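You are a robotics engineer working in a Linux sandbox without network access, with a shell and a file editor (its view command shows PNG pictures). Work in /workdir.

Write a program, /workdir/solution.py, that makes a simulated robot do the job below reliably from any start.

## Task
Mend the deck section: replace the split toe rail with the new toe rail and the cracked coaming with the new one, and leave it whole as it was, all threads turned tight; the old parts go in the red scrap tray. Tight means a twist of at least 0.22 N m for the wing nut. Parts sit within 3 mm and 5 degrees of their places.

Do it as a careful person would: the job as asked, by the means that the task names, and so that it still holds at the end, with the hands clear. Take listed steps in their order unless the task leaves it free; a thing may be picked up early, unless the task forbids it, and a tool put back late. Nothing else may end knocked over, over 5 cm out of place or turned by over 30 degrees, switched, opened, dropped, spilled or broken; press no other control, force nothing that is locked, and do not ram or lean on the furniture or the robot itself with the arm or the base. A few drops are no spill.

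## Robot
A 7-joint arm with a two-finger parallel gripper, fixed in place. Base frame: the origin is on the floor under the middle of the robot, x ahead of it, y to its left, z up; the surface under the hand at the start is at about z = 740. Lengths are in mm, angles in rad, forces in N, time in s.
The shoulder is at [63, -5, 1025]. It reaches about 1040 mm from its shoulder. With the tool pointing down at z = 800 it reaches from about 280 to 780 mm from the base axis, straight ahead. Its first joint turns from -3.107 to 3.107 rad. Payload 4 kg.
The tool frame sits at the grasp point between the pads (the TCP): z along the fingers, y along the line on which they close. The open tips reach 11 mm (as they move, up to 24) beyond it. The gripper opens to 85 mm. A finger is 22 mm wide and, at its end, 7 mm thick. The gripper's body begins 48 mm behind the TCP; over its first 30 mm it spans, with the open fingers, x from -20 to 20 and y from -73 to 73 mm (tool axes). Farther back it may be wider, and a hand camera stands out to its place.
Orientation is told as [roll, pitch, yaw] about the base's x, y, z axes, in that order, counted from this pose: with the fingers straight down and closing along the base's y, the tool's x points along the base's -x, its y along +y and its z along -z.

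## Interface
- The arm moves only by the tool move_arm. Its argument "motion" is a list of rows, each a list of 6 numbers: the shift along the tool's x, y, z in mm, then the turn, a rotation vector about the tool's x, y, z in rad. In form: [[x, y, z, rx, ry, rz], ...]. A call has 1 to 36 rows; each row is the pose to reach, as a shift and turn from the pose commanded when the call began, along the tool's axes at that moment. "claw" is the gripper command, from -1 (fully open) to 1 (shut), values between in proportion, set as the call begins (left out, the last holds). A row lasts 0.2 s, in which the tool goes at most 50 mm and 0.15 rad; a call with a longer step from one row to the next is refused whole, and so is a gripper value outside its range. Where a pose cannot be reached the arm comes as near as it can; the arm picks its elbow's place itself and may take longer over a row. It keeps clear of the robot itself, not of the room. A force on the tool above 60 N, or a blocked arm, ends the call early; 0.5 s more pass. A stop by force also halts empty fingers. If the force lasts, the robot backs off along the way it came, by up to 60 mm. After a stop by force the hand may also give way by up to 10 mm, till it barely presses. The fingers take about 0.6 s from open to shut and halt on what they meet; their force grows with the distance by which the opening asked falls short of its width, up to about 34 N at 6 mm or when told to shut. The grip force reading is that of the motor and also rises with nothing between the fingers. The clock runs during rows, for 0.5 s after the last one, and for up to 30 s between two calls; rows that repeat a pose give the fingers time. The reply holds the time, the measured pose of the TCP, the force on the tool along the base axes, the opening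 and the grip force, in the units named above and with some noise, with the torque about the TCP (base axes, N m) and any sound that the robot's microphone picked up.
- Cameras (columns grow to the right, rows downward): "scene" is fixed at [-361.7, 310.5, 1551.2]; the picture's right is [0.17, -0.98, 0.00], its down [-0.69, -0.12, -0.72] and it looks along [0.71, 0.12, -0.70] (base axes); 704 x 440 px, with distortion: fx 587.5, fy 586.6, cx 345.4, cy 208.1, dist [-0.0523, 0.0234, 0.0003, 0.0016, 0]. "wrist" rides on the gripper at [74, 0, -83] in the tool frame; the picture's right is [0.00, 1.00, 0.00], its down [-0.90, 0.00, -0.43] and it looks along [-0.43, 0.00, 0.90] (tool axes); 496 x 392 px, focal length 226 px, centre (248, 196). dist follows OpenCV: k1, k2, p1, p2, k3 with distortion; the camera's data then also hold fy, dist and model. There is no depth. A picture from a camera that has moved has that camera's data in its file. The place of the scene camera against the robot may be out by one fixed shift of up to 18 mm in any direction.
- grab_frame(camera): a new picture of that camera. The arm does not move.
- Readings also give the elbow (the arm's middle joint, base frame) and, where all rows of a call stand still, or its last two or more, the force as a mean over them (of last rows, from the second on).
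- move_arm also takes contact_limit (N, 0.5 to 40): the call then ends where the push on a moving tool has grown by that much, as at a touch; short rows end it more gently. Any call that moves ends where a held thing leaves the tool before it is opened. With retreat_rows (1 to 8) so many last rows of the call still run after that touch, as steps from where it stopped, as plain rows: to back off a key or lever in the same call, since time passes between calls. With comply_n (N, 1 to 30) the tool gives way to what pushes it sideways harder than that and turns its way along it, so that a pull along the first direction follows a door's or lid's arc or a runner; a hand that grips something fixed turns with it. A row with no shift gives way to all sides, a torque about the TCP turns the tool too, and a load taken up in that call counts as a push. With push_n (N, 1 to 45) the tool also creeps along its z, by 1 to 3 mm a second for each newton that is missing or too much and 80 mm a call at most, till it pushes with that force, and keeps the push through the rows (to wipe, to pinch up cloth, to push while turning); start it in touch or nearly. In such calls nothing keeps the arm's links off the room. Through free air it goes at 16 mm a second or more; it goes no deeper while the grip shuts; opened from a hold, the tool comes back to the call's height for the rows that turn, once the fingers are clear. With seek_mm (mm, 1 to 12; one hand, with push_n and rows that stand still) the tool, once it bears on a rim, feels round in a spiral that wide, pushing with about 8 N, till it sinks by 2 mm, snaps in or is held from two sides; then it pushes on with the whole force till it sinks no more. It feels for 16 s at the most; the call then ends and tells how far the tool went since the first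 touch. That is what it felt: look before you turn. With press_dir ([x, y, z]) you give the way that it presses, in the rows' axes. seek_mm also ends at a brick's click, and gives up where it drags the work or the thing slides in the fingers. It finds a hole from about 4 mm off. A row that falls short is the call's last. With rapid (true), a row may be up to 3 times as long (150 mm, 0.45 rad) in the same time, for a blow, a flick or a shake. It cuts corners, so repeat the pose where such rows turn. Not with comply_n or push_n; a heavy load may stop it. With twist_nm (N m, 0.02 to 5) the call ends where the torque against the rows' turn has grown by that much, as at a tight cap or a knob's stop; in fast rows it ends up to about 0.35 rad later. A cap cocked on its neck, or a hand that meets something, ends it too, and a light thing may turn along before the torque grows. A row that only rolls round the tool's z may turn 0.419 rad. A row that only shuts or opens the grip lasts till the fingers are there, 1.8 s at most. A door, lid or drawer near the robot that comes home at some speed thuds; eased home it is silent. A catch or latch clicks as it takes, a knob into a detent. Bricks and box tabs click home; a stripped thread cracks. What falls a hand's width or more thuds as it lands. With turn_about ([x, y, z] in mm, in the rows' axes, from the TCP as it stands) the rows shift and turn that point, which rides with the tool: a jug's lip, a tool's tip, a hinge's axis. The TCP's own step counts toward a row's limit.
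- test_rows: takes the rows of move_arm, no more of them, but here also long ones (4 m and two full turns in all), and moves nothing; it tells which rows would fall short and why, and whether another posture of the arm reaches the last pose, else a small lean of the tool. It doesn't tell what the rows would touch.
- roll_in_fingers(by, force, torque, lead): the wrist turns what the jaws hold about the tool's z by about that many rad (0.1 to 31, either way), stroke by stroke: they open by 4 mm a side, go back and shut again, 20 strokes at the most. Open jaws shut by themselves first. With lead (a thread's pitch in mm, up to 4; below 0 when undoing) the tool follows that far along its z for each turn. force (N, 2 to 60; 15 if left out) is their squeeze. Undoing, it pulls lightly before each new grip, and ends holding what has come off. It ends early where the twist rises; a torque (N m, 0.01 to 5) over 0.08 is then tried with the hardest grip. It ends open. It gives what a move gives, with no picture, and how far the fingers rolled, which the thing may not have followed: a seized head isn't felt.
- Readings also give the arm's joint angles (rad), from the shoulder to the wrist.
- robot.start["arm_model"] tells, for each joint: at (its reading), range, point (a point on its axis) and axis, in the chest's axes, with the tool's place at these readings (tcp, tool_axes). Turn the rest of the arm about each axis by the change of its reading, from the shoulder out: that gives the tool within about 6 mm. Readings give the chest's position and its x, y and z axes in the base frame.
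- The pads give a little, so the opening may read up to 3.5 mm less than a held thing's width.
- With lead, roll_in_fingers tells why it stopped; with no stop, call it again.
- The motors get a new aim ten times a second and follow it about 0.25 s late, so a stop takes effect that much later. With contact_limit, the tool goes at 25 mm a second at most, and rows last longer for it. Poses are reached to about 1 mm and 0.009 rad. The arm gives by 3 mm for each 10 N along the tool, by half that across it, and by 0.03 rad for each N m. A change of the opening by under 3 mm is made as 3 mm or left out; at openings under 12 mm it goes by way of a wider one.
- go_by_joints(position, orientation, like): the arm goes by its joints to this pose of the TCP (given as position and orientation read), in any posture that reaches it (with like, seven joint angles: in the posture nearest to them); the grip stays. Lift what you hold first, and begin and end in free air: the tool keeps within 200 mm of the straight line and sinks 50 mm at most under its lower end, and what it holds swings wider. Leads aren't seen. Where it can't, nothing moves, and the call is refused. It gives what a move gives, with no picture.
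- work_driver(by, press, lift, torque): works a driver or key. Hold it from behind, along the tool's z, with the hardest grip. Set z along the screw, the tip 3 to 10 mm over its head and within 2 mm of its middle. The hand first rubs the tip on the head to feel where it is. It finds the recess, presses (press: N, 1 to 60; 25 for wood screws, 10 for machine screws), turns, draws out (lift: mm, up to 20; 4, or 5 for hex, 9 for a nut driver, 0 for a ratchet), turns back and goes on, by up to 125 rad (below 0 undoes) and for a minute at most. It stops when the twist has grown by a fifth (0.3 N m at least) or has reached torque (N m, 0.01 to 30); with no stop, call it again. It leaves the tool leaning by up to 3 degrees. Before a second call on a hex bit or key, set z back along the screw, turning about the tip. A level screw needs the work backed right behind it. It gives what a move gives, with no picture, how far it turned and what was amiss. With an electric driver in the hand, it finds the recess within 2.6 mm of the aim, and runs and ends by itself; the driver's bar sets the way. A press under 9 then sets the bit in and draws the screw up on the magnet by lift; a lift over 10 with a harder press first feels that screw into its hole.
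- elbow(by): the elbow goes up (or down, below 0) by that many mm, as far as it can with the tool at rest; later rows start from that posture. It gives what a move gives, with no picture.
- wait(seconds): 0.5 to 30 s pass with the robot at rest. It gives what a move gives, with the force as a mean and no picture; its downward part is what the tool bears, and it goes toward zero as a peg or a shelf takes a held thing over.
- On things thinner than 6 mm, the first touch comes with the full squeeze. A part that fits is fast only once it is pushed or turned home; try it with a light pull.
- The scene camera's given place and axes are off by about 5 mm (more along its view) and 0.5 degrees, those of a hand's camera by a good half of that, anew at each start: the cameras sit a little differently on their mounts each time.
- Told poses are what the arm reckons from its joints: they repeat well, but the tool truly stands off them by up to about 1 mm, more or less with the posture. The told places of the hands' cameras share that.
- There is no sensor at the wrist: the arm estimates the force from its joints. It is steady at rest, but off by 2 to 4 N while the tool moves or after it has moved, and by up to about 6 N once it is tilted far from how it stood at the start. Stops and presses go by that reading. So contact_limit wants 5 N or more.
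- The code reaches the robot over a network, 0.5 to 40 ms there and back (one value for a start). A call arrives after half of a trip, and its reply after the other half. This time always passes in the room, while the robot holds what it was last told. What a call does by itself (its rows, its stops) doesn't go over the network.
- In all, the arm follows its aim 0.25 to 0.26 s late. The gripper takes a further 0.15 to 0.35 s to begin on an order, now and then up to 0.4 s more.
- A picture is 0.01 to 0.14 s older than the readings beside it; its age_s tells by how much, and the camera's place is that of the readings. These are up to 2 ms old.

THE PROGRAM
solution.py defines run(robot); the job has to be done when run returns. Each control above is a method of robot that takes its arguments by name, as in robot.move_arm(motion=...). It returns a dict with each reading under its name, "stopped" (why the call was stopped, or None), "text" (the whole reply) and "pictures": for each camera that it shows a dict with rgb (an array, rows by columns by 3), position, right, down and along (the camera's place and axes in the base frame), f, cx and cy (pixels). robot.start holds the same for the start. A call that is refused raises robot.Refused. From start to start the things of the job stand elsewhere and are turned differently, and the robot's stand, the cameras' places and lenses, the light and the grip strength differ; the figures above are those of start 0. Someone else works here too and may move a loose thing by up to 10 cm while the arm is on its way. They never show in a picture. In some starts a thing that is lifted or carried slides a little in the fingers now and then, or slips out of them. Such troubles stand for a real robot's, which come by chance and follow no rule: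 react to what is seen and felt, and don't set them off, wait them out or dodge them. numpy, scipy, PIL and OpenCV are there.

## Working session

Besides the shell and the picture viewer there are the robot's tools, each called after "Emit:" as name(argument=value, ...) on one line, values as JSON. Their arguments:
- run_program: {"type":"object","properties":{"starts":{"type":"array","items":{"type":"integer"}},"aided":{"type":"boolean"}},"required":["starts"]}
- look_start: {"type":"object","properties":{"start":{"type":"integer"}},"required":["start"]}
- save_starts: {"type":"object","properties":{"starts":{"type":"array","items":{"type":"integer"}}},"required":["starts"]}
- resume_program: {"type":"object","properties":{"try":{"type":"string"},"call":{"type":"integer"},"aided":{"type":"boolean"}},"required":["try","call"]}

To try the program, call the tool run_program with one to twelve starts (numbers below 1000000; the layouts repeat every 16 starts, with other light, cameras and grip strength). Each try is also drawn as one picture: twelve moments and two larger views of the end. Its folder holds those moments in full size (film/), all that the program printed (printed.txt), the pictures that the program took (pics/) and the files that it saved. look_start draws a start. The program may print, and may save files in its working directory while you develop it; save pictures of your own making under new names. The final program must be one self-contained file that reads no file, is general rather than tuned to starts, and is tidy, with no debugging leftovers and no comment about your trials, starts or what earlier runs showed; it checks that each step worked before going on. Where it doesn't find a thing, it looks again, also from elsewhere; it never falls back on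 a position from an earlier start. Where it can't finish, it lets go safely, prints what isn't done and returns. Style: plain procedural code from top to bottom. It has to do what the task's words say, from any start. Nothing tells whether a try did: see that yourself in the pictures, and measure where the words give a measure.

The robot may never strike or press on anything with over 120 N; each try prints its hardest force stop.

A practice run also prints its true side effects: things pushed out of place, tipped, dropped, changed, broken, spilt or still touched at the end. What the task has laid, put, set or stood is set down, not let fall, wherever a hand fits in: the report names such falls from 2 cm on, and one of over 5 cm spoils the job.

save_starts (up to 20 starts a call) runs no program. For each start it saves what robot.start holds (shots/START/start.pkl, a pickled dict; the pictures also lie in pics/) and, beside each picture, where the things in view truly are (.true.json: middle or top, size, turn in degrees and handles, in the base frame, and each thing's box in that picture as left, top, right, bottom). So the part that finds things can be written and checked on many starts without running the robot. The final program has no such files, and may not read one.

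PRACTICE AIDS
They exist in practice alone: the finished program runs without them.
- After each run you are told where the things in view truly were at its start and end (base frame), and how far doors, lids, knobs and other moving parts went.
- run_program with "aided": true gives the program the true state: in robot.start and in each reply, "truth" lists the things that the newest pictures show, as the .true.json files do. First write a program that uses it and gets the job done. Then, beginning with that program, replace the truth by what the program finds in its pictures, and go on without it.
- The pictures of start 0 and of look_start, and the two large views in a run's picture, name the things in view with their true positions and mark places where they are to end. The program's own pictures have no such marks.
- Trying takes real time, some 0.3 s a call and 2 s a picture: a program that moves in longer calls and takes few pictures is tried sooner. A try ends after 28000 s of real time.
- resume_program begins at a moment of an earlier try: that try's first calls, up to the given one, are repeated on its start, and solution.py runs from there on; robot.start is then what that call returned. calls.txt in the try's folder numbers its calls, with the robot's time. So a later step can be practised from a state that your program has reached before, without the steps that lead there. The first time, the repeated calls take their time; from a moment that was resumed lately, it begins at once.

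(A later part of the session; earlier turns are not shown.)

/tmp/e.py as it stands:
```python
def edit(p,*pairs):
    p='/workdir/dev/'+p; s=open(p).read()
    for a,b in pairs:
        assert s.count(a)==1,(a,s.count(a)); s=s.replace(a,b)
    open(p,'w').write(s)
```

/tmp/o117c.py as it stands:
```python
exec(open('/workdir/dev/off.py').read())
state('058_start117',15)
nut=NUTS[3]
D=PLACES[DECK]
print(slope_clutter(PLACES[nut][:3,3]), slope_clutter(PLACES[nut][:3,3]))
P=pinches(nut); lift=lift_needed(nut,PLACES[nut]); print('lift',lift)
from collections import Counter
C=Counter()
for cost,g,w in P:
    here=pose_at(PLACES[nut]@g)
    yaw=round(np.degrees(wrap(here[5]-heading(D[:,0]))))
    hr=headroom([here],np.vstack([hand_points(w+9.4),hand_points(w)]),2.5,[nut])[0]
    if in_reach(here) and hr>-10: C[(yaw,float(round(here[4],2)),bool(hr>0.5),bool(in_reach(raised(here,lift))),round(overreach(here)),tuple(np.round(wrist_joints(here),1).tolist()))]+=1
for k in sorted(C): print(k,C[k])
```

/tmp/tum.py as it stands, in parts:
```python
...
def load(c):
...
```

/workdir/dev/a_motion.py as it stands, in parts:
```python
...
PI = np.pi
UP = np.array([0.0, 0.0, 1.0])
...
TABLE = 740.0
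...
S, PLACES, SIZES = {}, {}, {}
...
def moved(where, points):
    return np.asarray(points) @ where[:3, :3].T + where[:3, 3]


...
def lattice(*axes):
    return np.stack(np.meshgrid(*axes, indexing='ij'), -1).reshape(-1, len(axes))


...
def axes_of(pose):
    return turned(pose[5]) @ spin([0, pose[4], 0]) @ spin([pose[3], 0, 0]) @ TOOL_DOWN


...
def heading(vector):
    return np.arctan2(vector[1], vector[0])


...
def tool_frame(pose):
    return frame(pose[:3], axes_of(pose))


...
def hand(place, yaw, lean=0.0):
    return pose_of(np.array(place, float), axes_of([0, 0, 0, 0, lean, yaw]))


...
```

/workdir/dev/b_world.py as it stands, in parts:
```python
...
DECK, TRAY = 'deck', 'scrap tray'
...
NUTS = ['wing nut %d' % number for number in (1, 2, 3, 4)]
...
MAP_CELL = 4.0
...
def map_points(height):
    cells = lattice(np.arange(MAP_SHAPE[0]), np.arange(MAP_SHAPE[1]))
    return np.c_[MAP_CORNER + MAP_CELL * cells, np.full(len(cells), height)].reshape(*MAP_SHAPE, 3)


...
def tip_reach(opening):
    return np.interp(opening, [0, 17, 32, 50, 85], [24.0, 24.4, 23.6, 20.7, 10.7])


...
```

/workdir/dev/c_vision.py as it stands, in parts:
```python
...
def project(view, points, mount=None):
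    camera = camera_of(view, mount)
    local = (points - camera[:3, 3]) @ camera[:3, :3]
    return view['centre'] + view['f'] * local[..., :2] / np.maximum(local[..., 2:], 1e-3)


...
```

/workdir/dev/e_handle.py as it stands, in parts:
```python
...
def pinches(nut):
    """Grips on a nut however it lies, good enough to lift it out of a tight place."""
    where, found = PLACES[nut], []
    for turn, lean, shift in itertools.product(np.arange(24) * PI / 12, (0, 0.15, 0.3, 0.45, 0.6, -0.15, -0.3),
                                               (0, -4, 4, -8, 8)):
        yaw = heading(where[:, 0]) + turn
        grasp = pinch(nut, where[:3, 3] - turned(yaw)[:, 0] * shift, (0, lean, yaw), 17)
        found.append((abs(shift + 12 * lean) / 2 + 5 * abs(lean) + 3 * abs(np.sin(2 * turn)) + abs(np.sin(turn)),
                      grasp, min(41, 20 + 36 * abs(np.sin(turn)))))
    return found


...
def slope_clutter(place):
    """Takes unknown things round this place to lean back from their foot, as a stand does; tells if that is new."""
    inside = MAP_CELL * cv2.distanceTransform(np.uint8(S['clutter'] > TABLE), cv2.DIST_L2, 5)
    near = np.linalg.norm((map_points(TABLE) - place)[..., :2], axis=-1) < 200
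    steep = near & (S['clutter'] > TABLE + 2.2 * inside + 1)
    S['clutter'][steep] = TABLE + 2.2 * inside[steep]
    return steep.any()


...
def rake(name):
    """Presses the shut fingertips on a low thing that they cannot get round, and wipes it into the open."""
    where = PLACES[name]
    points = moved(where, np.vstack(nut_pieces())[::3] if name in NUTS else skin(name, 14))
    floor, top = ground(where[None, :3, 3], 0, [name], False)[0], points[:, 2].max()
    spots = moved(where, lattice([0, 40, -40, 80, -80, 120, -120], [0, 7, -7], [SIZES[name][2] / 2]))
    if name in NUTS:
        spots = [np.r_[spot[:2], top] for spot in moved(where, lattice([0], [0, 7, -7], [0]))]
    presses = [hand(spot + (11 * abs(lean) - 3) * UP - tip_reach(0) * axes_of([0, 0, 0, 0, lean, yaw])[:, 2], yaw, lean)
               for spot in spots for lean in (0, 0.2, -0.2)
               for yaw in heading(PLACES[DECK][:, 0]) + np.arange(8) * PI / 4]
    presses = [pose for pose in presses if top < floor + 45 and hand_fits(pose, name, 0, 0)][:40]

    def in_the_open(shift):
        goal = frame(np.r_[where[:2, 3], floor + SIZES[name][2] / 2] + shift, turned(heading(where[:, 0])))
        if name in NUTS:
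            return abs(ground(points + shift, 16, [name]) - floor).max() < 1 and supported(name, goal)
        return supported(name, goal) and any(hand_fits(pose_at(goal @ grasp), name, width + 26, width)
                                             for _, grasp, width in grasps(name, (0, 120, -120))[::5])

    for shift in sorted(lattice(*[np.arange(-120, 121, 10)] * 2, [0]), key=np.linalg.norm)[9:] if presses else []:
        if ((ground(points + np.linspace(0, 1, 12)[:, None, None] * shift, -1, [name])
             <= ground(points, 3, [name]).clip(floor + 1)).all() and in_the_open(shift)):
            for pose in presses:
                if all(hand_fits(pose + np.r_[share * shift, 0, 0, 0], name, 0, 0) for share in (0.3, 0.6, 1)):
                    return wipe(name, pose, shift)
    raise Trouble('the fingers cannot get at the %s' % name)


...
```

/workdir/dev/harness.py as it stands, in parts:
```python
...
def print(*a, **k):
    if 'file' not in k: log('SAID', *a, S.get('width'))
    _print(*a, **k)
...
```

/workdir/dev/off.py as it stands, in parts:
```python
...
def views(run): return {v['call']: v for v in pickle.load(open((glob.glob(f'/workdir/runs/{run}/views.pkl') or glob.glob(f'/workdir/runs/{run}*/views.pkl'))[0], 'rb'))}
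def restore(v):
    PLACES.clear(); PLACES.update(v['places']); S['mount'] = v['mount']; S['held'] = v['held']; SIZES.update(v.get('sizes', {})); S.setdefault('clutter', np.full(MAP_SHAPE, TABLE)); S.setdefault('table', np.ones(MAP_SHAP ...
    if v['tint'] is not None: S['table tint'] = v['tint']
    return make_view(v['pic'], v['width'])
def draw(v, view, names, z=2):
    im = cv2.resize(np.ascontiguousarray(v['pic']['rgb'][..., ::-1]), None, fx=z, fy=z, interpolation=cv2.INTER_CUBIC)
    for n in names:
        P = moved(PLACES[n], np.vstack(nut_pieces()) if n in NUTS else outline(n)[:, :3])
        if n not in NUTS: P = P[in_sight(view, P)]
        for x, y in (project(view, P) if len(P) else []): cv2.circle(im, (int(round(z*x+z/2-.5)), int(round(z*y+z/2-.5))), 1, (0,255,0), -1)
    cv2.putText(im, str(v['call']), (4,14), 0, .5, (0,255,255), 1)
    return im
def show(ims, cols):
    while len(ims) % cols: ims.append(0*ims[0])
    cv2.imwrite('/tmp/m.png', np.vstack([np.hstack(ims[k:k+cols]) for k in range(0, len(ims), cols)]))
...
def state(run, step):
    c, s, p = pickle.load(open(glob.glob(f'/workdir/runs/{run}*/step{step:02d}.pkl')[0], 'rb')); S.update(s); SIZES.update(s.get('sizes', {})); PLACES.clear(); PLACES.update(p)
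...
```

```bash
cd /workdir; cat dev/build.py; python dev/build.py resume=058_start117:15
```

```text
"""build.py [final] [resume=RUN:STEP] [stop=N] [extra=file]"""
import sys, glob, pickle
o = dict(a.split('=') if '=' in a else (a, 1) for a in sys.argv[1:])
src = ''.join(open(f).read() for f in sorted(glob.glob('/workdir/dev/[a-h]_*.py')))
if 'final' not in o:
    r = o.get('resume'); r = r and (r.split(':')[0], int(r.split(':')[1]))
    if r: print('call', pickle.load(open(f'/workdir/runs/{r[0]}/step{r[1]:02d}.pkl', 'rb'))[0])
    src += f"\nRESUME = {r!r}\nSTOP_AT = {o.get('stop', 99)}\nKEEP = True\nTRACE = ['pick_up', 'onto_studs', 'start_thread', 'set_down', 'back_off', 'search', 'shift_nut', 'drag', 'stand_up', 'wipe', 'unscrew']\n" + open('/workdir/dev/harness.py').read()
    if 'extra' in o: src += open(o['extra']).read()
open('/workdir/solution.py', 'w').write(src)
compile(src, 'solution.py', 'exec')
call 743
```

Emit:
resume_program(try="058_start117", call=743, aided=true)

```text
start 117: the program ran to its end; ended at 1448 s after 53 calls; force stops 0; side effects: none; picture: runs/059_start117/film.png
truly, at the start (base frame, mm): new toe rail middle [254.0, 566.0, 759.0], turned 43.0 degrees; sheet track middle [401.0, 330.0, 825.0], turned -45.0 degrees; new coaming middle [195.0, 698.0, 782.0], turned 78.0 degrees; coaming cap middle [479.0, 408.0, 872.0], turned -45.0 degrees; wing nut middle [330.0, 401.0, 840.0], turned -45.0 degrees; wing nut middle [472.0, 260.0, 840.0], turned -45.0 degrees; wing nut middle [408.0, 479.0, 888.0], turned -45.0 degrees; wing nut middle [549.0, 337.0, 888.0], turned -45.0 degrees; split toe rail middle [401.0, 330.0, 801.0], turned -45.0 degrees; cracked coaming middle [479.0, 408.0, 824.0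], turned -45.0 degrees; red scrap tray top [689.0, 173.0, 744.0], turned -45.0 degrees
truly, at the end (base frame, mm): new toe rail middle [401.0, 331.0, 801.0], turned -45.0 degrees; sheet track middle [401.0, 331.0, 825.0], turned -45.0 degrees; new coaming middle [480.0, 408.0, 824.0], turned 135.0 degrees; coaming cap middle [478.0, 409.0, 872.0], turned -45.0 degrees; wing nut middle [330.0, 401.0, 840.0], turned 75.0 degrees; wing nut middle [472.0, 260.0, 840.0], turned 76.0 degrees; wing nut middle [484.0, 634.0, 746.0], turned 140.0 degrees; wing nut middle [549.0, 337.0, 888.0], turned 94.0 degrees; split toe rail middle [664.0, 199.0, 763.0], turned -135.0 degrees; cracked coaming middle [715.0, 148.0, 786.0], turned -135.0 degrees; red scrap tray top [689.0, 173.0, 744.0], turned -45.0 degrees; red scrap tray middle [689.0, 173.0, 757.0], turned -45.0 degrees
Trouble: the fingers did not close on the wing nut 4.
Trouble: the fingers did not close on the wing nut 4.
Trouble: the fingers cannot get at the wing nut 4.
Trouble: the fingers cannot get at the wing nut 4.
Trouble: the fingers did not close on the wing nut 4.
Trouble: the fingers cannot get at the wing nut 4.
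Not done: screw the wing nut 4 on tight.
Not done: see that the split toe rail is in the tray.
Not done: see that the cracked coaming is in the tray.
```

```bash
cd /workdir; cut -c1-170 runs/059_start117/log.txt | grep -v free_spots | head -50; cat > /tmp/o.py <<'E'
exec(open('/workdir/dev/off.py').read())
V=views('059_start117')
ims=[]
for c in sorted(V)[1:7]:
    v=V[c]; view=restore(v); im=draw(v,view,[],z=2)
    x,y=(2*project(view,PLACES[NUTS[3]][:3,3])).astype(int); y=np.clip(y,150,630)
    im=im[y-150:y+150,x-170:x+170].copy(); cv2.putText(im,str(c),(4,14),0,.5,(0,255,255),1); ims.append(im)
show(ims,3)
E
python /tmp/o.py
```

```text
 743      0  === STEP 15 fit_nut_on wing nut 4
 747   1364  fit_nut wing nut 4 q 0.79 at [-153.3  203.3  -14. ] yaw 11 up -0.14 err [ 0.2 -1.1  0.4] 0.6 tilt 117 
 747   1364  plan_grasp wing nut 4 None 
 747   1364  plan_grasp wing nut 4 None 
 747   1364  > shift_nut wing nut 4
 747   1364   plan_grasp wing nut 4 None 
 747   1364   plan_grasp wing nut 4 None 
 747   1364  plan_grasp wing nut 4 None 
 747   1364  plan_grasp wing nut 4 None 
 747   1364  > shift_nut wing nut 4
 747   1364   plan_grasp wing nut 4 None 
 747   1364   plan_grasp wing nut 4 shift [  0.  -18.5 -17.4] lean 0.45 open 65 twist -0.0 1.5 endlean 0.45 
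 747   1364   > pick_up wing nut 4
 751   1375    fit_nut wing nut 4 q 0.85 at [-153.   202.9  -14. ] yaw 11 up -0.14 err [ 0.5 -1.  -0.1] 0.6 tilt 117 
 754   1380  SAID Trouble: the fingers did not close on the wing nut 4. 0.0
 754   1380  > back_off None
 759   1384  fit_nut wing nut 4 q 0.77 at [-154.4  209.2  -14. ] yaw 8 up -0.14 err [ 0.5 -1.1  0.6] 0.5 tilt 117 
 759   1384  plan_grasp wing nut 4 None 
 759   1384  plan_grasp wing nut 4 None 
 759   1384  > shift_nut wing nut 4
 759   1384   plan_grasp wing nut 4 None 
 759   1384   plan_grasp wing nut 4 shift [ -0.  -18.5 -17.4] lean 0.45 open 65 twist -0.1 -0.6 endlean 0.45 
 759   1384   > pick_up wing nut 4
 763   1391    fit_nut wing nut 4 q 0.78 at [-154.3  209.2  -14. ] yaw 8 up -0.14 err [ 0.7 -1.1  0.5] 0.5 tilt 117 
 766   1396  SAID Trouble: the fingers did not close on the wing nut 4. 0.0
 766   1396  > back_off None
 771   1402  fit_nut wing nut 4 q 0.76 at [-155.8  213.7  -14. ] yaw 5 up -0.14 err [ 0.6 -1.1  0.9] -1.2 tilt 117 
 771   1402  plan_grasp wing nut 4 None 
 771   1402  plan_grasp wing nut 4 None 
 771   1402  > shift_nut wing nut 4
 771   1402   plan_grasp wing nut 4 None 
 771   1402   plan_grasp wing nut 4 None 
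 771   1402  plan_grasp wing nut 4 None 
 771   1402  plan_grasp wing nut 4 None 
 771   1402  > shift_nut wing nut 4
 771   1402   plan_grasp wing nut 4 None 
 771   1402   plan_grasp wing nut 4 None 
 771   1402  SAID Trouble: the fingers cannot get at the wing nut 4. 49.9
 771   1402  > back_off None
 776   1412  fit_nut wing nut 4 q 0.77 at [-155.7  213.5  -14. ] yaw 5 up -0.14 err [ 0.6 -1.1  0.6] -1.2 tilt 117 
 776   1412  plan_grasp wing nut 4 None 
 776   1412  plan_grasp wing nut 4 None 
 776   1412  > shift_nut wing nut 4
 776   1412   plan_grasp wing nut 4 None 
 776   1412   plan_grasp wing nut 4 None 
 776   1412  SAID Trouble: the fingers cannot get at the wing nut 4. 60.0
 776   1412  > back_off None
 781   1420  fit_nut wing nut 4 q 0.77 at [-155.2  213.4  -14. ] yaw 6 up -0.14 err [ 1.1 -1.1  0.4] 0.3 tilt 117 
 781   1420  plan_grasp wing nut 4 None 
 781   1420  plan_grasp wing nut 4 None 
```

View /tmp/m.png

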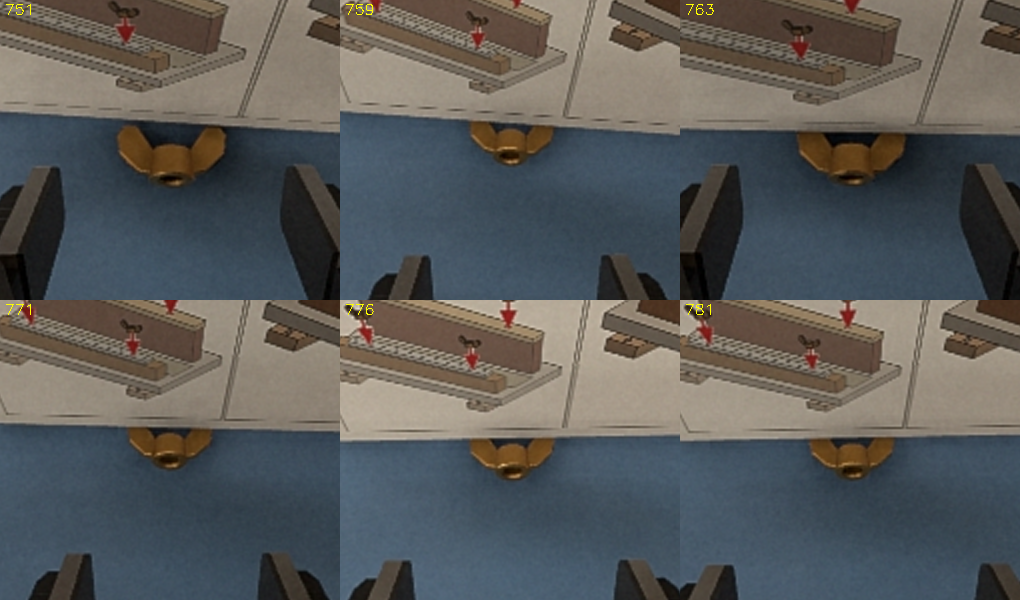

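```bash
cd /workdir; cat > /tmp/p2.py <<'E'
exec(open('/tmp/e.py').read())
edit('e_handle.py',
('''    """Grips on a nut however it lies, good enough to lift it out of a tight place."""
''', '''    """Grips that lift a nut however it lies; pads that shut along its wings have to cover their tips."""
'''),
('''                                               (0, -4, 4, -8, 8)):
''', '''                                               (0, -4, 4, -8, 8, 12)):
'''),
('''        found.append((abs(shift + 12 * lean) / 2 + 5 * abs(lean) + 3 * abs(np.sin(2 * turn)) + abs(np.sin(turn)),
                      grasp, min(41, 20 + 36 * abs(np.sin(turn)))))
''', '''        tips = moved(np.linalg.inv(grasp), lattice([-20.5, 20.5], [0], [4]))
        if abs(np.sin(turn)) < 0.8 or (np.abs(tips[:, ::2]) < [12, tip_reach(41)]).all():
            found.append((abs(shift - 12 * lean) / 2 + 5 * abs(lean) + 3 * abs(np.sin(2 * turn)) + abs(np.sin(turn)),
                          grasp, min(41, 20 + 36 * abs(np.sin(turn)))))
'''),
('''        spots = [np.r_[spot[:2], top] for spot in moved(where, lattice([0], [0, 7, -7], [0]))]
    presses = [hand(spot + (11 * abs(lean) - 3) * UP - tip_reach(0) * axes_of([0, 0, 0, 0, lean, yaw])[:, 2], yaw, lean)
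               for spot in spots for lean in (0, 0.2, -0.2)
               for yaw in heading(PLACES[DECK][:, 0]) + np.arange(8) * PI / 4]
''', '''        spots = [np.r_[spot[:2], top] for spot in moved(where, lattice([0], [0, 7, -7], [-4.5]))]
    presses = [hand(spot - 3 * UP - axes_of([0, 0, 0, 0, lean, yaw]) @ [-9 * np.sign(lean), 0, tip_reach(0)], yaw, lean)
               for lean in (0, 0.2, -0.2, 0.35, 0.5) for spot in spots
               for yaw in heading(PLACES[DECK][:, 0]) + np.arange(8) * PI / 4]
'''))
E
python /tmp/p2.py; python dev/build.py resume=058_start117:15
```

```text
call 743
```

Emit:
resume_program(try="058_start117", call=743, aided=true)

```text
start 117: the program ran to its end; ended at 1476 s after 63 calls; force stops 0; side effects: none; picture: runs/060_start117/film.png
truly, at the start (base frame, mm): new toe rail middle [254.0, 566.0, 759.0], turned 43.0 degrees; sheet track middle [401.0, 330.0, 825.0], turned -45.0 degrees; new coaming middle [195.0, 698.0, 782.0], turned 78.0 degrees; coaming cap middle [479.0, 408.0, 872.0], turned -45.0 degrees; wing nut middle [330.0, 401.0, 840.0], turned -45.0 degrees; wing nut middle [472.0, 260.0, 840.0], turned -45.0 degrees; wing nut middle [408.0, 479.0, 888.0], turned -45.0 degrees; wing nut middle [549.0, 337.0, 888.0], turned -45.0 degrees; split toe rail middle [401.0, 330.0, 801.0], turned -45.0 degrees; cracked coaming middle [479.0, 408.0, 824.0], turned -45.0 degrees; red scrap tray top [689.0, 173.0, 744.0], turned -45.0 degrees
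truly, at the end (base frame, mm): new toe rail middle [401.0, 331.0, 801.0], turned -45.0 degrees; sheet track middle [401.0, 331.0, 825.0], turned -45.0 degrees; new coaming middle [480.0, 408.0, 824.0], turned 135.0 degrees; coaming cap middle [478.0, 409.0, 872.0], turned -45.0 degrees; wing nut middle [330.0, 401.0, 840.0], turned 75.0 degrees; wing nut middle [472.0, 260.0, 840.0], turned 76.0 degrees; wing nut middle [483.0, 631.0, 749.0], turned 129.0 degrees; wing nut middle [549.0, 337.0, 888.0], turned 94.0 degrees; split toe rail middle [664.0, 199.0, 763.0], turned -135.0 degrees; cracked coaming middle [715.0, 148.0, 786.0], turned -135.0 degrees; red scrap tray top [689.0, 173.0, 744.0], turned -45.0 degrees; red scrap tray middle [689.0, 173.0, 757.0], turned -45.0 degrees
Trouble: the fingers did not close on the wing nut 4.
Trouble: the fingers cannot get at the wing nut 4.
Trouble: the fingers cannot get at the wing nut 4.
Trouble: the fingers cannot get at the wing nut 4.
Trouble: the fingers cannot get at the wing nut 4.
Trouble: the fingers cannot get at the wing nut 4.
Not done: screw the wing nut 4 on tight.
Not done: see that the split toe rail is in the tray.
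Not done: see that the cracked coaming is in the tray.
```

```bash
cd /workdir; cut -c1-170 runs/060_start117/log.txt | grep -v "free_spots\|None $" | head -50
```

```text
 743      0  === STEP 15 fit_nut_on wing nut 4
 747   1364  fit_nut wing nut 4 q 0.79 at [-153.4  203.3  -14. ] yaw 10 up -0.14 err [ 0.1 -1.1  0.4] 0.1 tilt 117 
 747   1364  > shift_nut wing nut 4
 747   1364  > shift_nut wing nut 4
 747   1364   > wipe wing nut 4
 750   1377    lower None short 14.4 w 0.0 touch  
 756   1384  fit_nut wing nut 4 q 0.59 at [-155.   198.9  -14. ] yaw -68 up 0.24 err [ 0.8 -3.4  3.4] -75.8 tilt 98 
 759   1389  fit_nut wing nut 4 q 0.85 at [-151.2  203.   -14. ] yaw 9 up -0.14 err [ 0.3 -0.1  0.9] 0.6 tilt 98 
 759   1389  > shift_nut wing nut 4
 759   1389  > shift_nut wing nut 4
 759   1389   > wipe wing nut 4
 762   1402    lower None short 13.5 w 0.0 touch  
 768   1408  fit_nut wing nut 4 q 0.85 at [-152.7  202.5  -14. ] yaw -9 up 0.21 err [-0.6 -0.4 -0.3] -17.1 tilt 98 
 768   1408  > shift_nut wing nut 4
 768   1408   plan_grasp wing nut 4 shift [ 21.9 -14.2 -10.5] lean -0.30 open 50 twist -2.5 -1.5 endlean -0.30 
 768   1408   > pick_up wing nut 4
 772   1416    fit_nut wing nut 4 q 0.85 at [-151.5  203.4  -14. ] yaw 0 up -0.14 err [ 0.5 -0.1  0.6] -7.7 tilt 98 
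 775   1421    ! move_arm stopped in row 1: the held thing left the tool; the commanded pose is  [479.3, 601.3, 766.3] w 0.0 []
 775   1421  SAID Trouble: the fingers did not close on the wing nut 4. 0.0
 775   1421  > back_off None
 780   1430  fit_nut wing nut 4 q 0.55 at [-161.3  211.4  -14. ] yaw 108 up -0.12 err [-2.  -4.2  4.4] -66.1 tilt 82 
 783   1434  fit_nut wing nut 4 q 0.79 at [-156.4  215.3  -14. ] yaw 167 up -0.14 err [ 1.2 -1.7  2. ] -6.8 tilt 82 
 783   1434  > shift_nut wing nut 4
 783   1434  > shift_nut wing nut 4
 783   1434  SAID Trouble: the fingers cannot get at the wing nut 4. 50.4
 783   1434  > back_off None
 788   1445  fit_nut wing nut 4 q 0.79 at [-156.3  214.4  -14. ] yaw 171 up -0.14 err [ 0.9 -1.9  1.2] -3.4 tilt 82 
 788   1445  > shift_nut wing nut 4
 788   1445  SAID Trouble: the fingers cannot get at the wing nut 4. 60.4
 788   1445  > back_off None
 793   1452  fit_nut wing nut 4 q 0.79 at [-156.2  214.4  -14. ] yaw 171 up -0.14 err [ 0.8 -1.8  1.2] -2.9 tilt 82 
 793   1452  > shift_nut wing nut 4
 793   1452  SAID Trouble: the fingers cannot get at the wing nut 4. 70.3
 793   1452  > back_off None
 798   1460  fit_nut wing nut 4 q 0.79 at [-155.9  214.3  -14. ] yaw 172 up -0.14 err [ 0.4 -1.9  1.1] -1.8 tilt 82 
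 798   1460  > shift_nut wing nut 4
 798   1460  SAID Trouble: the fingers cannot get at the wing nut 4. 80.4
 798   1460  > back_off None
 803   1468  fit_nut wing nut 4 q 0.79 at [-156.4  214.4  -14. ] yaw 170 up -0.14 err [ 1.  -1.9  1.2] -4.0 tilt 82 
 803   1468  > shift_nut wing nut 4
 803   1468  SAID Trouble: the fingers cannot get at the wing nut 4. 85.2
 803   1468  > back_off None
 806   1476  SAID Not done: screw the wing nut 4 on tight. 85.2
 806   1476  SAID Not done: see that the split toe rail is in the tray. 85.2
 806   1476  SAID Not done: see that the cracked coaming is in the tray. 85.2
```

```bash
cd /workdir; cat > /tmp/o.py <<'E'
exec(open('/workdir/dev/off.py').read())
state('058_start117',15)
A=pickle.load(open('runs/060_start117/arm.pkl','rb'))
D=np.linalg.inv(PLACES[DECK])
for c,k,t,p,o,j,e,f,w in A:
    if p is not None and (748<=c<=753 or 760<=c<=765):
        F=D@tool_frame(np.r_[p,o]); print(c,t,moved(F,[[-11,0,24],[11,0,24]]).ravel(),np.array(o)-[0,0,heading(PLACES[DECK][:,0])],D[:3,:3]@f,w)
V=views('060_start117')
ims=[]
for c in sorted(V)[:8]:
    v=V[c]; view=restore(v); im=draw(v,view,[],z=2)
    x,y=(2*project(view,PLACES[NUTS[3]][:3,3])).astype(int); y=np.clip(y,110,630)
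    im=im[y-110:y+110,x-130:x+130].copy(); cv2.putText(im,str(c),(4,14),0,.5,(0,255,255),1); ims.append(im)
show(ims,4)
E
python /tmp/o.py
```

```text
748 1371.8 [-146.48  149.31  164.81 -149.86  169.27  173.42] [-0.   0.4 -1.4] [-0.57 -0.28  1.3 ] 0.0
749 1374.5 [-154.13  196.46    6.98 -139.63  211.17   14.55] [ 0.    0.35 -2.35] [-0.28 -0.42 -0.6 ] 0.0
750 1377.2 [-154.7   196.88   -3.62 -140.22  211.62    3.95] [ 0.    0.35 -2.35] [-0.5   0.21  0.2 ] 0.0
751 1378.7 [-166.65  183.63   -8.32 -152.11  198.27   -0.7 ] [ 0.    0.35 -2.35] [ 1.84 -0.28  6.5 ] 0.0
752 1379.6 [-168.61  182.43   15.29 -154.07  197.13   22.81] [ 0.    0.35 -2.35] [ 0.07 -0.49 -0.5 ] 0.0
753 1380.9 [-168.75  182.57   15.89 -154.21  197.27   23.41] [ 0.    0.35 -2.35] [ 0.5  -0.35 -0.3 ] 49.6
760 1396.7 [-139.97  158.89   29.24 -148.22  179.03   32.48] [-0.01  0.15 -1.18] [-0.57  0.28 -0.1 ] 0.0
761 1399.7 [-152.63  196.01    3.69 -137.96  210.61   11.13] [-0.    0.34  3.92] [-0.71  1.41  0.3 ] 0.0
762 1402.2 [-152.84  196.5    -5.51 -138.2   211.14    1.93] [-0.    0.34  3.93] [-1.35  1.06  1.1 ] 0.0
763 1403.6 [-165.56  184.41   -7.83 -150.91  198.94   -0.18] [-0.01  0.35  3.92] [1.34 0.5  7.1 ] 0.0
764 1404.3 [-166.8   181.93   15.39 -152.16  196.56   22.85] [-0.    0.35  3.93] [-2.05  0.35 -0.8 ] 0.0
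765 1405.7 [-166.92  182.69   15.69 -152.3   197.31   23.19] [-0.    0.35  3.93] [-0.57  0.14 -0.6 ] 49.6
```

View /tmp/m.png

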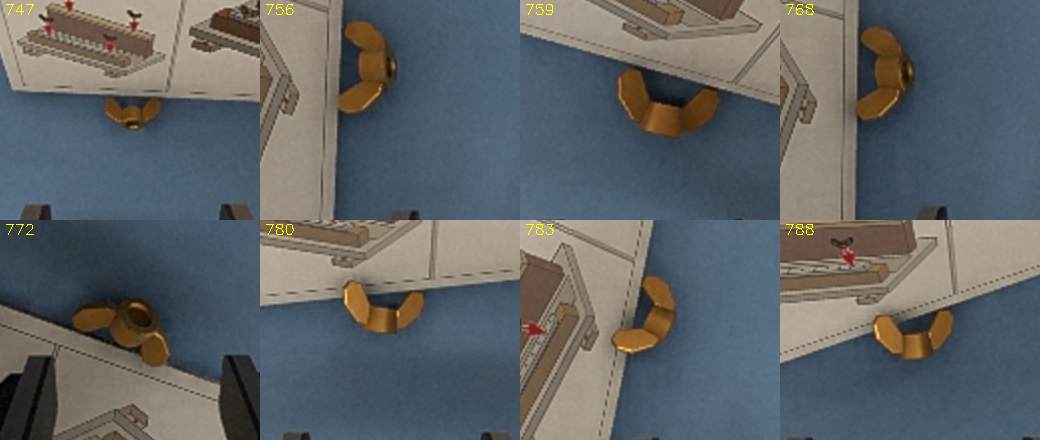

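```bash
cd /workdir; cat > /tmp/p3.py <<'E'
exec(open('/tmp/e.py').read())
edit('e_handle.py',
('''    inside = MAP_CELL * cv2.distanceTransform(np.uint8(S['clutter'] > TABLE), cv2.DIST_L2, 5)
    near = np.linalg.norm((map_points(TABLE) - place)[..., :2], axis=-1) < 200
    steep = near & (S['clutter'] > TABLE + 2.2 * inside + 1)
    S['clutter'][steep] = TABLE + 2.2 * inside[steep]
    return steep.any()
''', '''    inside = MAP_CELL * cv2.distanceTransform(np.uint8(S['clutter'] > TABLE), cv2.DIST_L2, 5)
    slope = TABLE + np.maximum(1, 2.2 * (inside - 10))
    steep = (S['clutter'] > slope + 1) & (np.linalg.norm((map_points(TABLE) - place)[..., :2], axis=-1) < 200)
    S['clutter'][steep] = slope[steep]
    return steep.any()
'''))
E
python /tmp/p3.py; python /tmp/o117c.py; python dev/build.py resume=058_start117:15
```

```text
True False
lift 20
(-141, 0.3, False, True, -21, (1.2, -1.3)) 1
(-141, 0.45, False, True, -37, (1.1, -1.5)) 1
(-141, 0.6, False, True, -48, (1.1, -1.7)) 1
(-141, 0.6, False, True, -47, (1.1, -1.7)) 1
(-126, 0.3, False, True, -46, (1.0, -1.1)) 1
(-126, 0.3, False, True, -44, (1.0, -1.1)) 1
(-126, 0.45, False, True, -73, (0.9, -1.3)) 1
(-126, 0.45, False, True, -71, (0.9, -1.3)) 1
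(-126, 0.45, False, True, -69, (0.9, -1.3)) 1
(-126, 0.6, False, True, -94, (0.8, -1.6)) 1
(-126, 0.6, False, True, -92, (0.8, -1.6)) 1
(-126, 0.6, True, True, -96, (0.8, -1.6)) 1
(-81, 0.45, True, True, -116, (0.5, -0.1)) 1
(-81, 0.45, True, True, -112, (0.5, -0.1)) 1
(-36, 0.15, False, True, -19, (1.2, 0.8)) 1
(-36, 0.3, False, True, -49, (1.0, 1.0)) 1
(-36, 0.3, True, True, -52, (1.0, 1.0)) 1
(-36, 0.45, False, True, -80, (0.8, 1.2)) 1
(-36, 0.45, True, True, -82, (0.8, 1.2)) 1
(-36, 0.6, False, True, -106, (0.7, 1.5)) 1
(-36, 0.6, False, True, -104, (0.7, 1.5)) 1
(-36, 0.6, True, True, -108, (0.7, 1.5)) 1
(-21, 0.45, False, True, -48, (1.0, 1.4)) 1
(-21, 0.6, False, True, -62, (1.0, 1.6)) 1
(39, -0.3, False, True, -23, (1.2, 1.8)) 1
(39, -0.3, False, True, -21, (1.2, 1.8)) 1
(54, -0.3, False, True, -46, (1.0, 2.1)) 1
(54, -0.3, False, True, -44, (1.0, 2.1)) 1
(54, -0.3, True, True, -48, (1.0, 2.1)) 1
(54, -0.15, False, True, -18, (1.2, 2.2)) 1
(54, -0.15, False, True, -15, (1.3, 2.2)) 1
(54, -0.15, False, True, -13, (1.3, 2.2)) 1
(144, -0.3, False, True, -49, (1.0, -2.2)) 1
(144, -0.3, True, True, -55, (1.0, -2.1)) 1
(144, -0.3, True, True, -52, (1.0, -2.2)) 1
(144, -0.15, False, True, -21, (1.2, -2.3)) 1
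(144, -0.15, False, True, -19, (1.2, -2.3)) 1
(159, -0.3, False, True, -30, (1.1, -1.9)) 1
(159, -0.15, False, True, -8, (1.3, -2.0)) 1
call 743
```

Emit:
resume_program(try="058_start117", call=743, aided=true)

```text
start 117: the program ran to its end; ended at 1686 s after 179 calls; force stops 0; side effects: none; picture: runs/061_start117/film.png
truly, at the start (base frame, mm): new toe rail middle [254.0, 566.0, 759.0], turned 43.0 degrees; sheet track middle [401.0, 330.0, 825.0], turned -45.0 degrees; new coaming middle [195.0, 698.0, 782.0], turned 78.0 degrees; coaming cap middle [479.0, 408.0, 872.0], turned -45.0 degrees; wing nut middle [330.0, 401.0, 840.0], turned -45.0 degrees; wing nut middle [472.0, 260.0, 840.0], turned -45.0 degrees; wing nut middle [408.0, 479.0, 888.0], turned -45.0 degrees; wing nut middle [549.0, 337.0, 888.0], turned -45.0 degrees; split toe rail middle [401.0, 330.0, 801.0], turned -45.0 degrees; cracked coaming middle [479.0, 408.0, 824.0], turned -45.0 degrees; red scrap tray top [689.0, 173.0, 744.0], turned -45.0 degrees
truly, at the end (base frame, mm): new toe rail middle [401.0, 331.0, 801.0], turned -45.0 degrees; sheet track middle [401.0, 331.0, 825.0], turned -45.0 degrees; new coaming middle [480.0, 408.0, 824.0], turned 135.0 degrees; coaming cap middle [478.0, 409.0, 872.0], turned -45.0 degrees; wing nut middle [330.0, 401.0, 840.0], turned 75.0 degrees; wing nut middle [472.0, 260.0, 840.0], turned 76.0 degrees; wing nut middle [408.0, 479.0, 888.0], turned -97.0 degrees; wing nut middle [549.0, 337.0, 888.0], turned 94.0 degrees; split toe rail middle [664.0, 199.0, 763.0], turned -135.0 degrees; cracked coaming middle [715.0, 148.0, 786.0], turned -135.0 degrees; red scrap tray top [689.0, 173.0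, 744.0], turned -45.0 degrees; red scrap tray middle [689.0, 173.0, 757.0], turned -45.0 degrees
Trouble: the wing nut 4 slipped out of the fingers.
Trouble: the wing nut 4 slipped out of the fingers.
The deck section is mended.
```

```bash
cd /workdir; cut -c1-170 runs/061_start117/log.txt | grep -v "free_spots\|None $" | head -30
```

```text
 743      0  === STEP 15 fit_nut_on wing nut 4
 747   1364  fit_nut wing nut 4 q 0.79 at [-153.4  203.4  -14. ] yaw 10 up -0.14 err [ 0.1 -1.1  0.4] -0.4 tilt 117 
 747   1364  > shift_nut wing nut 4
 747   1364  > shift_nut wing nut 4
 747   1364   plan_grasp wing nut 4 shift [  0.  -20.2  -5.5] lean 0.45 open 65 twist -0.1 1.5 endlean 0.45 
 747   1364   > pick_up wing nut 4
 751   1375    fit_nut wing nut 4 q 0.85 at [-153.1  203.3  -14. ] yaw 10 up -0.14 err [ 0.4 -1.1  0.3] 0.2 tilt 117 
 764   1392  fit_nut wing nut 4 q 0.83 at [-181.4  158.9  -14. ] yaw 68 up -0.14 err [ 0.5 -1.1  0.6] -1.0 tilt 117 
 764   1392  > shift_nut wing nut 4
 764   1392   plan_grasp wing nut 4 shift [  0.  -17.    4.6] lean 0.00 open 65 twist 0.9 -2.3 endlean 1.16 
 764   1392   > pick_up wing nut 4
 768   1398    fit_nut wing nut 4 q 0.86 at [-181.2  158.6  -14. ] yaw 68 up -0.14 err [ 0.2 -1.   0.3] -1.2 tilt 117 
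 781   1421  fit_nut wing nut 4 q 0.84 at [-215.6  147.7  -10.5] yaw -18 up 0.27 err [ 0.6 -3.1  2. ] 3.0 tilt 98 
 781   1421  > shift_nut wing nut 4
 781   1421   plan_grasp wing nut 4 shift [  0.7 -10.4   9.9] lean 0.00 open 65 twist 2.5 1.1 endlean -0.75 
 781   1421   > pick_up wing nut 4
 786   1432    fit_nut wing nut 4 q 0.85 at [-215.7  147.8  -14. ] yaw -16 up -0.14 err [ 0.3 -0.2  1.1] 5.3 tilt 98 
 792   1444   ! move_arm stopped in row 14: the held thing left the tool; the commanded pose is [379.1, 621.5, 790.8] w 22.8 []
 792   1444  SAID Trouble: the wing nut 4 slipped out of the fingers. 22.8
 792   1444  > back_off None
 797   1452  fit_nut wing nut 4 q 0.49 at [-243.4  134.8  -10.5] yaw 11 up -0.12 err [4.6 0.3 9.3] -72.7 tilt 98 
 797   1452  fit_nut wing nut 4 q 0.83 at [-253.5  136.3  -14. ] yaw 80 up -0.14 err [-0.7 -0.   0.3] -3.9 tilt 98 
 797   1452  > shift_nut wing nut 4
 797   1452   plan_grasp wing nut 4 shift [ -0.  -17.    4.6] lean 0.00 open 65 twist 1.0 -2.2 endlean 1.16 
 797   1452   > pick_up wing nut 4
 801   1458    fit_nut wing nut 4 q 0.87 at [-252.4  136.2  -14. ] yaw 90 up -0.14 err [-0.6  0.1 -0.6] 5.9 tilt 98 
 814   1483  fit_nut wing nut 4 q 0.80 at [-265.   132.7  -10.5] yaw -32 up 1.00 err [ 0.6  0.5 -0.5] -0.2 tilt 0 
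 814   1483  plan_grasp wing nut 4 shift [ 0.  0. 16.] lean 0.00 open 41.0 twist 0.6 1.4 endlean 0.00 
 814   1483  > pick_up wing nut 4
 818   1490   fit_nut wing nut 4 q 0.83 at [-264.4  132.1  -10.5] yaw -33 up 1.00 err [ 1.4  0.3 -0.5] -0.6 tilt 0 
```

```bash
cd /workdir; grep -n "STEP\|SAID" runs/058_start116/log.txt | head -8; python dev/build.py resume=058_start116:2 stop=6
```

```text
8:  31     50  === STEP 0 take_off_nut wing nut 1
18: 101    192  === STEP 1 take_off_nut wing nut 2
28: 171    326  === STEP 2 take_off_strip sheet track
39: 192    354  SAID Trouble: something is in the way under the sheet track. 23.9
50: 209    373  === STEP 3 scrap split toe rail
63: 239    416  === STEP 4 fit_bar new toe rail
76: 266    452  === STEP 5 fit_bar sheet track
233: 524    845  SAID Trouble: the sheet track was not found. 48.5
call 171
```

Emit:
resume_program(try="058_start116", call=171, aided=true)

```text
start 116: the program ran to its end; ended at 496 s after 121 calls; force stops 0; side effects: none; picture: runs/062_start116/film.png
truly, at the start (base frame, mm): new toe rail middle [181.0, 524.0, 759.0], turned -52.0 degrees; sheet track middle [401.0, 401.0, 825.0], turned -45.0 degrees; new coaming middle [302.0, 805.0, 782.0], turned 89.0 degrees; coaming cap middle [479.0, 479.0, 872.0], turned -45.0 degrees; wing nut middle [330.0, 472.0, 840.0], turned -45.0 degrees; wing nut middle [472.0, 330.0, 840.0], turned -45.0 degrees; wing nut middle [408.0, 549.0, 888.0], turned -45.0 degrees; wing nut middle [549.0, 408.0, 888.0], turned -45.0 degrees; split toe rail middle [401.0, 401.0, 801.0], turned -45.0 degrees; cracked coaming middle [479.0, 479.0, 824.0], turned -45.0 degrees; red scrap tray top [689.0, 244.0, 744.0], turned -45.0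 degrees
truly, at the end (base frame, mm): new toe rail middle [401.0, 401.0, 801.0], turned -45.0 degrees; sheet track middle [400.0, 401.0, 825.0], turned -45.0 degrees; new coaming middle [302.0, 805.0, 782.0], turned 89.0 degrees; coaming cap middle [479.0, 479.0, 872.0], turned -45.0 degrees; wing nut middle [91.0, 713.0, 751.0], turned 112.0 degrees; wing nut middle [719.0, 83.0, 751.0], turned 112.0 degrees; wing nut middle [408.0, 549.0, 888.0], turned -45.0 degrees; wing nut middle [549.0, 408.0, 888.0], turned -45.0 degrees; split toe rail middle [665.0, 269.0, 763.0], turned -135.0 degrees; cracked coaming middle [479.0, 479.0, 824.0], turned -45.0 degrees; red scrap tray top [689.0, 244.0, 744.0], turned -45.0 degrees
Trouble: something is in the way under the sheet track.
```

```bash
cd /workdir; cut -c1-170 runs/062_start116/log.txt | grep -v "None $" | head -40
```

```text
 171      0  === STEP 2 take_off_strip sheet track
 174    330  fit sheet track q 1.00 at [ -0.2 -56.7  64. ] yaw -0 up 1.00 err [-0.3  0.1  0. ] -0.0 tilt 0 
 174    330  free_spots sheet track 4 [  80. -146.] 
 174    330  plan_grasp sheet track shift [10.   0.  20.5] lean 0.00 open 48.0 twist -1.6 -1.5 endlean 0.00 
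 174    330  > pick_up sheet track
 179    341   fit sheet track q 0.96 at [  0.2 -57.   64. ] yaw -0 up 1.00 err [ 0.1 -0.2  0. ] -0.1 tilt 0 
 185    346   in hand sheet track True n 1 q 0.79 at [  1.9 -57.5 102.1] yaw -0 up 1.00 err [1.  0.1 0.1] -0.1 tilt 0
 185    346  > set_down sheet track
 188    350   in hand sheet track True n 1 q 1.00 at [  79.4 -145.7   14.4] yaw 0 up 1.00 err [ 0.8 -0.6 -0.6] -0.0 tilt 4
 190    352   lower sheet track short 28.2 w 23.9 touch at [  79.6 -146.4    4. ] yaw 0 up 1.00 err [ 0.2 -0.5 -2. ] -0.0 tilt 9 
 191    353   lower sheet track short 28.0 w 23.9 touch at [  79.6 -146.1    4. ] yaw 0 up 1.00 err [ 0.2 -0.3 -2. ] 0.1 tilt 9 
 195    358   fit scrap tray q 0.98 at [317.1  37.1  -3.5] yaw 179 up 1.00 err [-2.3 -1.1  0.5] -0.9 tilt 0 
 199    367   fit new toe rail q 0.31 at [-240.9 -134.1   -2. ] yaw 172 up 1.00 err [62.9 -0.7  0. ] -0.3 tilt 0 
 199    367   fit new toe rail q 1.00 at [-177.7 -143.2   -2. ] yaw 172 up 1.00 err [-0.9 -0.8  0. ] -0.3 tilt 0 
 199    367  SAID Trouble: something is in the way under the sheet track. 23.9
 199    367  > back_off sheet track
 199    367   free_spots sheet track 30 [-490.  -98.] 
 199    367   > set_down sheet track
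 202    373    in hand sheet track True n 1 q 0.91 at [-490.4  -97.6   11.9] yaw -0 up 1.00 err [-0.6 -0.2 -2.1] -0.1 tilt 9
 204    376    lower sheet track short 7.0 w 23.9 touch at [-489.6  -98.1  -16.4] yaw -0 up 1.00 err [-0.4 -0.  -0.4] -0.1 tilt 0 
 211    385  fit sheet track q 1.00 at [-488.8  -96.6  -16. ] yaw -0 up 1.00 err [1.  0.8 0. ] -0.3 tilt 0 
 211    385  === STEP 3 scrap split toe rail
 214    390  fit scrap tray q 0.96 at [317.1  36.9  -3.5] yaw 179 up 1.00 err [-2.3 -0.9  0.5] -0.9 tilt 0 
 217    394  fit split toe rail q 0.95 at [  1.8 -57.3  40. ] yaw -0 up 1.00 err [ 1.6 -0.5  0. ] -0.2 tilt 0 
 217    394  plan_grasp split toe rail shift [-10.   0.  16.] lean 0.00 open 56.0 twist 1.5 0.3 endlean 0.00 
 217    394  > pick_up split toe rail
 221    403   fit split toe rail q 0.98 at [  0.8 -56.4  40. ] yaw -0 up 1.00 err [0.6 0.4 0. ] -0.1 tilt 0 
 227    410   in hand split toe rail True n 1 q 1.00 at [  0.2 -56.3 116.3] yaw -0 up 1.00 err [ 0.7 -0.2  0.3] -0.1 tilt 0
 230    415  in hand split toe rail True n 1 q 1.00 at [281.1  37.8  58.7] yaw -91 up 1.00 err [ 0.3 -0.4 -0.3] 0.1 tilt 0
 231    416  fit scrap tray q 0.60 at [316.1  36.9  -3.5] yaw 180 up 1.00 err [-1.3 -0.8  0.5] -0.1 tilt 0 
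 231    416  > set_down split toe rail
 234    418   in hand split toe rail True n 1 q 1.00 at [279.9  37.8  58.4] yaw -90 up 1.00 err [ 0.4 -0.2  0.4] 0.0 tilt 0
 236    423   lower split toe rail short 9.4 w 31.9 touch at [280.1  37.5   2.2] yaw -90 up 1.00 err [-0.1 -0.7  0.2] 0.0 tilt 0 
 241    427  fit split toe rail q 1.00 at [280.8  37.9   2. ] yaw -90 up 1.00 err [-1.2  0.7  0. ] -0.0 tilt 0 
 241    427  === STEP 4 fit_bar new toe rail
 244    432  fit new toe rail q 1.00 at [-177.5 -143.3   -2. ] yaw 172 up 1.00 err [-1.1 -0.7  0. ] -0.4 tilt 0 
 244    432  plan_grasp new toe rail shift [10.  0. 16.] lean 0.00 open 48.0 twist 0.9 1.5 endlean 0.00 
 244    432  > pick_up new toe rail
 248    438   fit new toe rail q 1.00 at [-178.2 -143.5   -2. ] yaw 172 up 1.00 err [-0.4 -0.4  0. ] -0.3 tilt 0 
 254    444   in hand new toe rail True n 1 q 1.00 at [-178.4 -143.9   18.4] yaw 172 up 1.00 err [-0.3 -0.   0.4] -0.4 tilt 0
```

```bash
cd /workdir; python dev/build.py; df -h /workdir | tail -1; du -sh runs
```

```text
/dev/vda        252G   17G   65G  21% /
15G	runs
```

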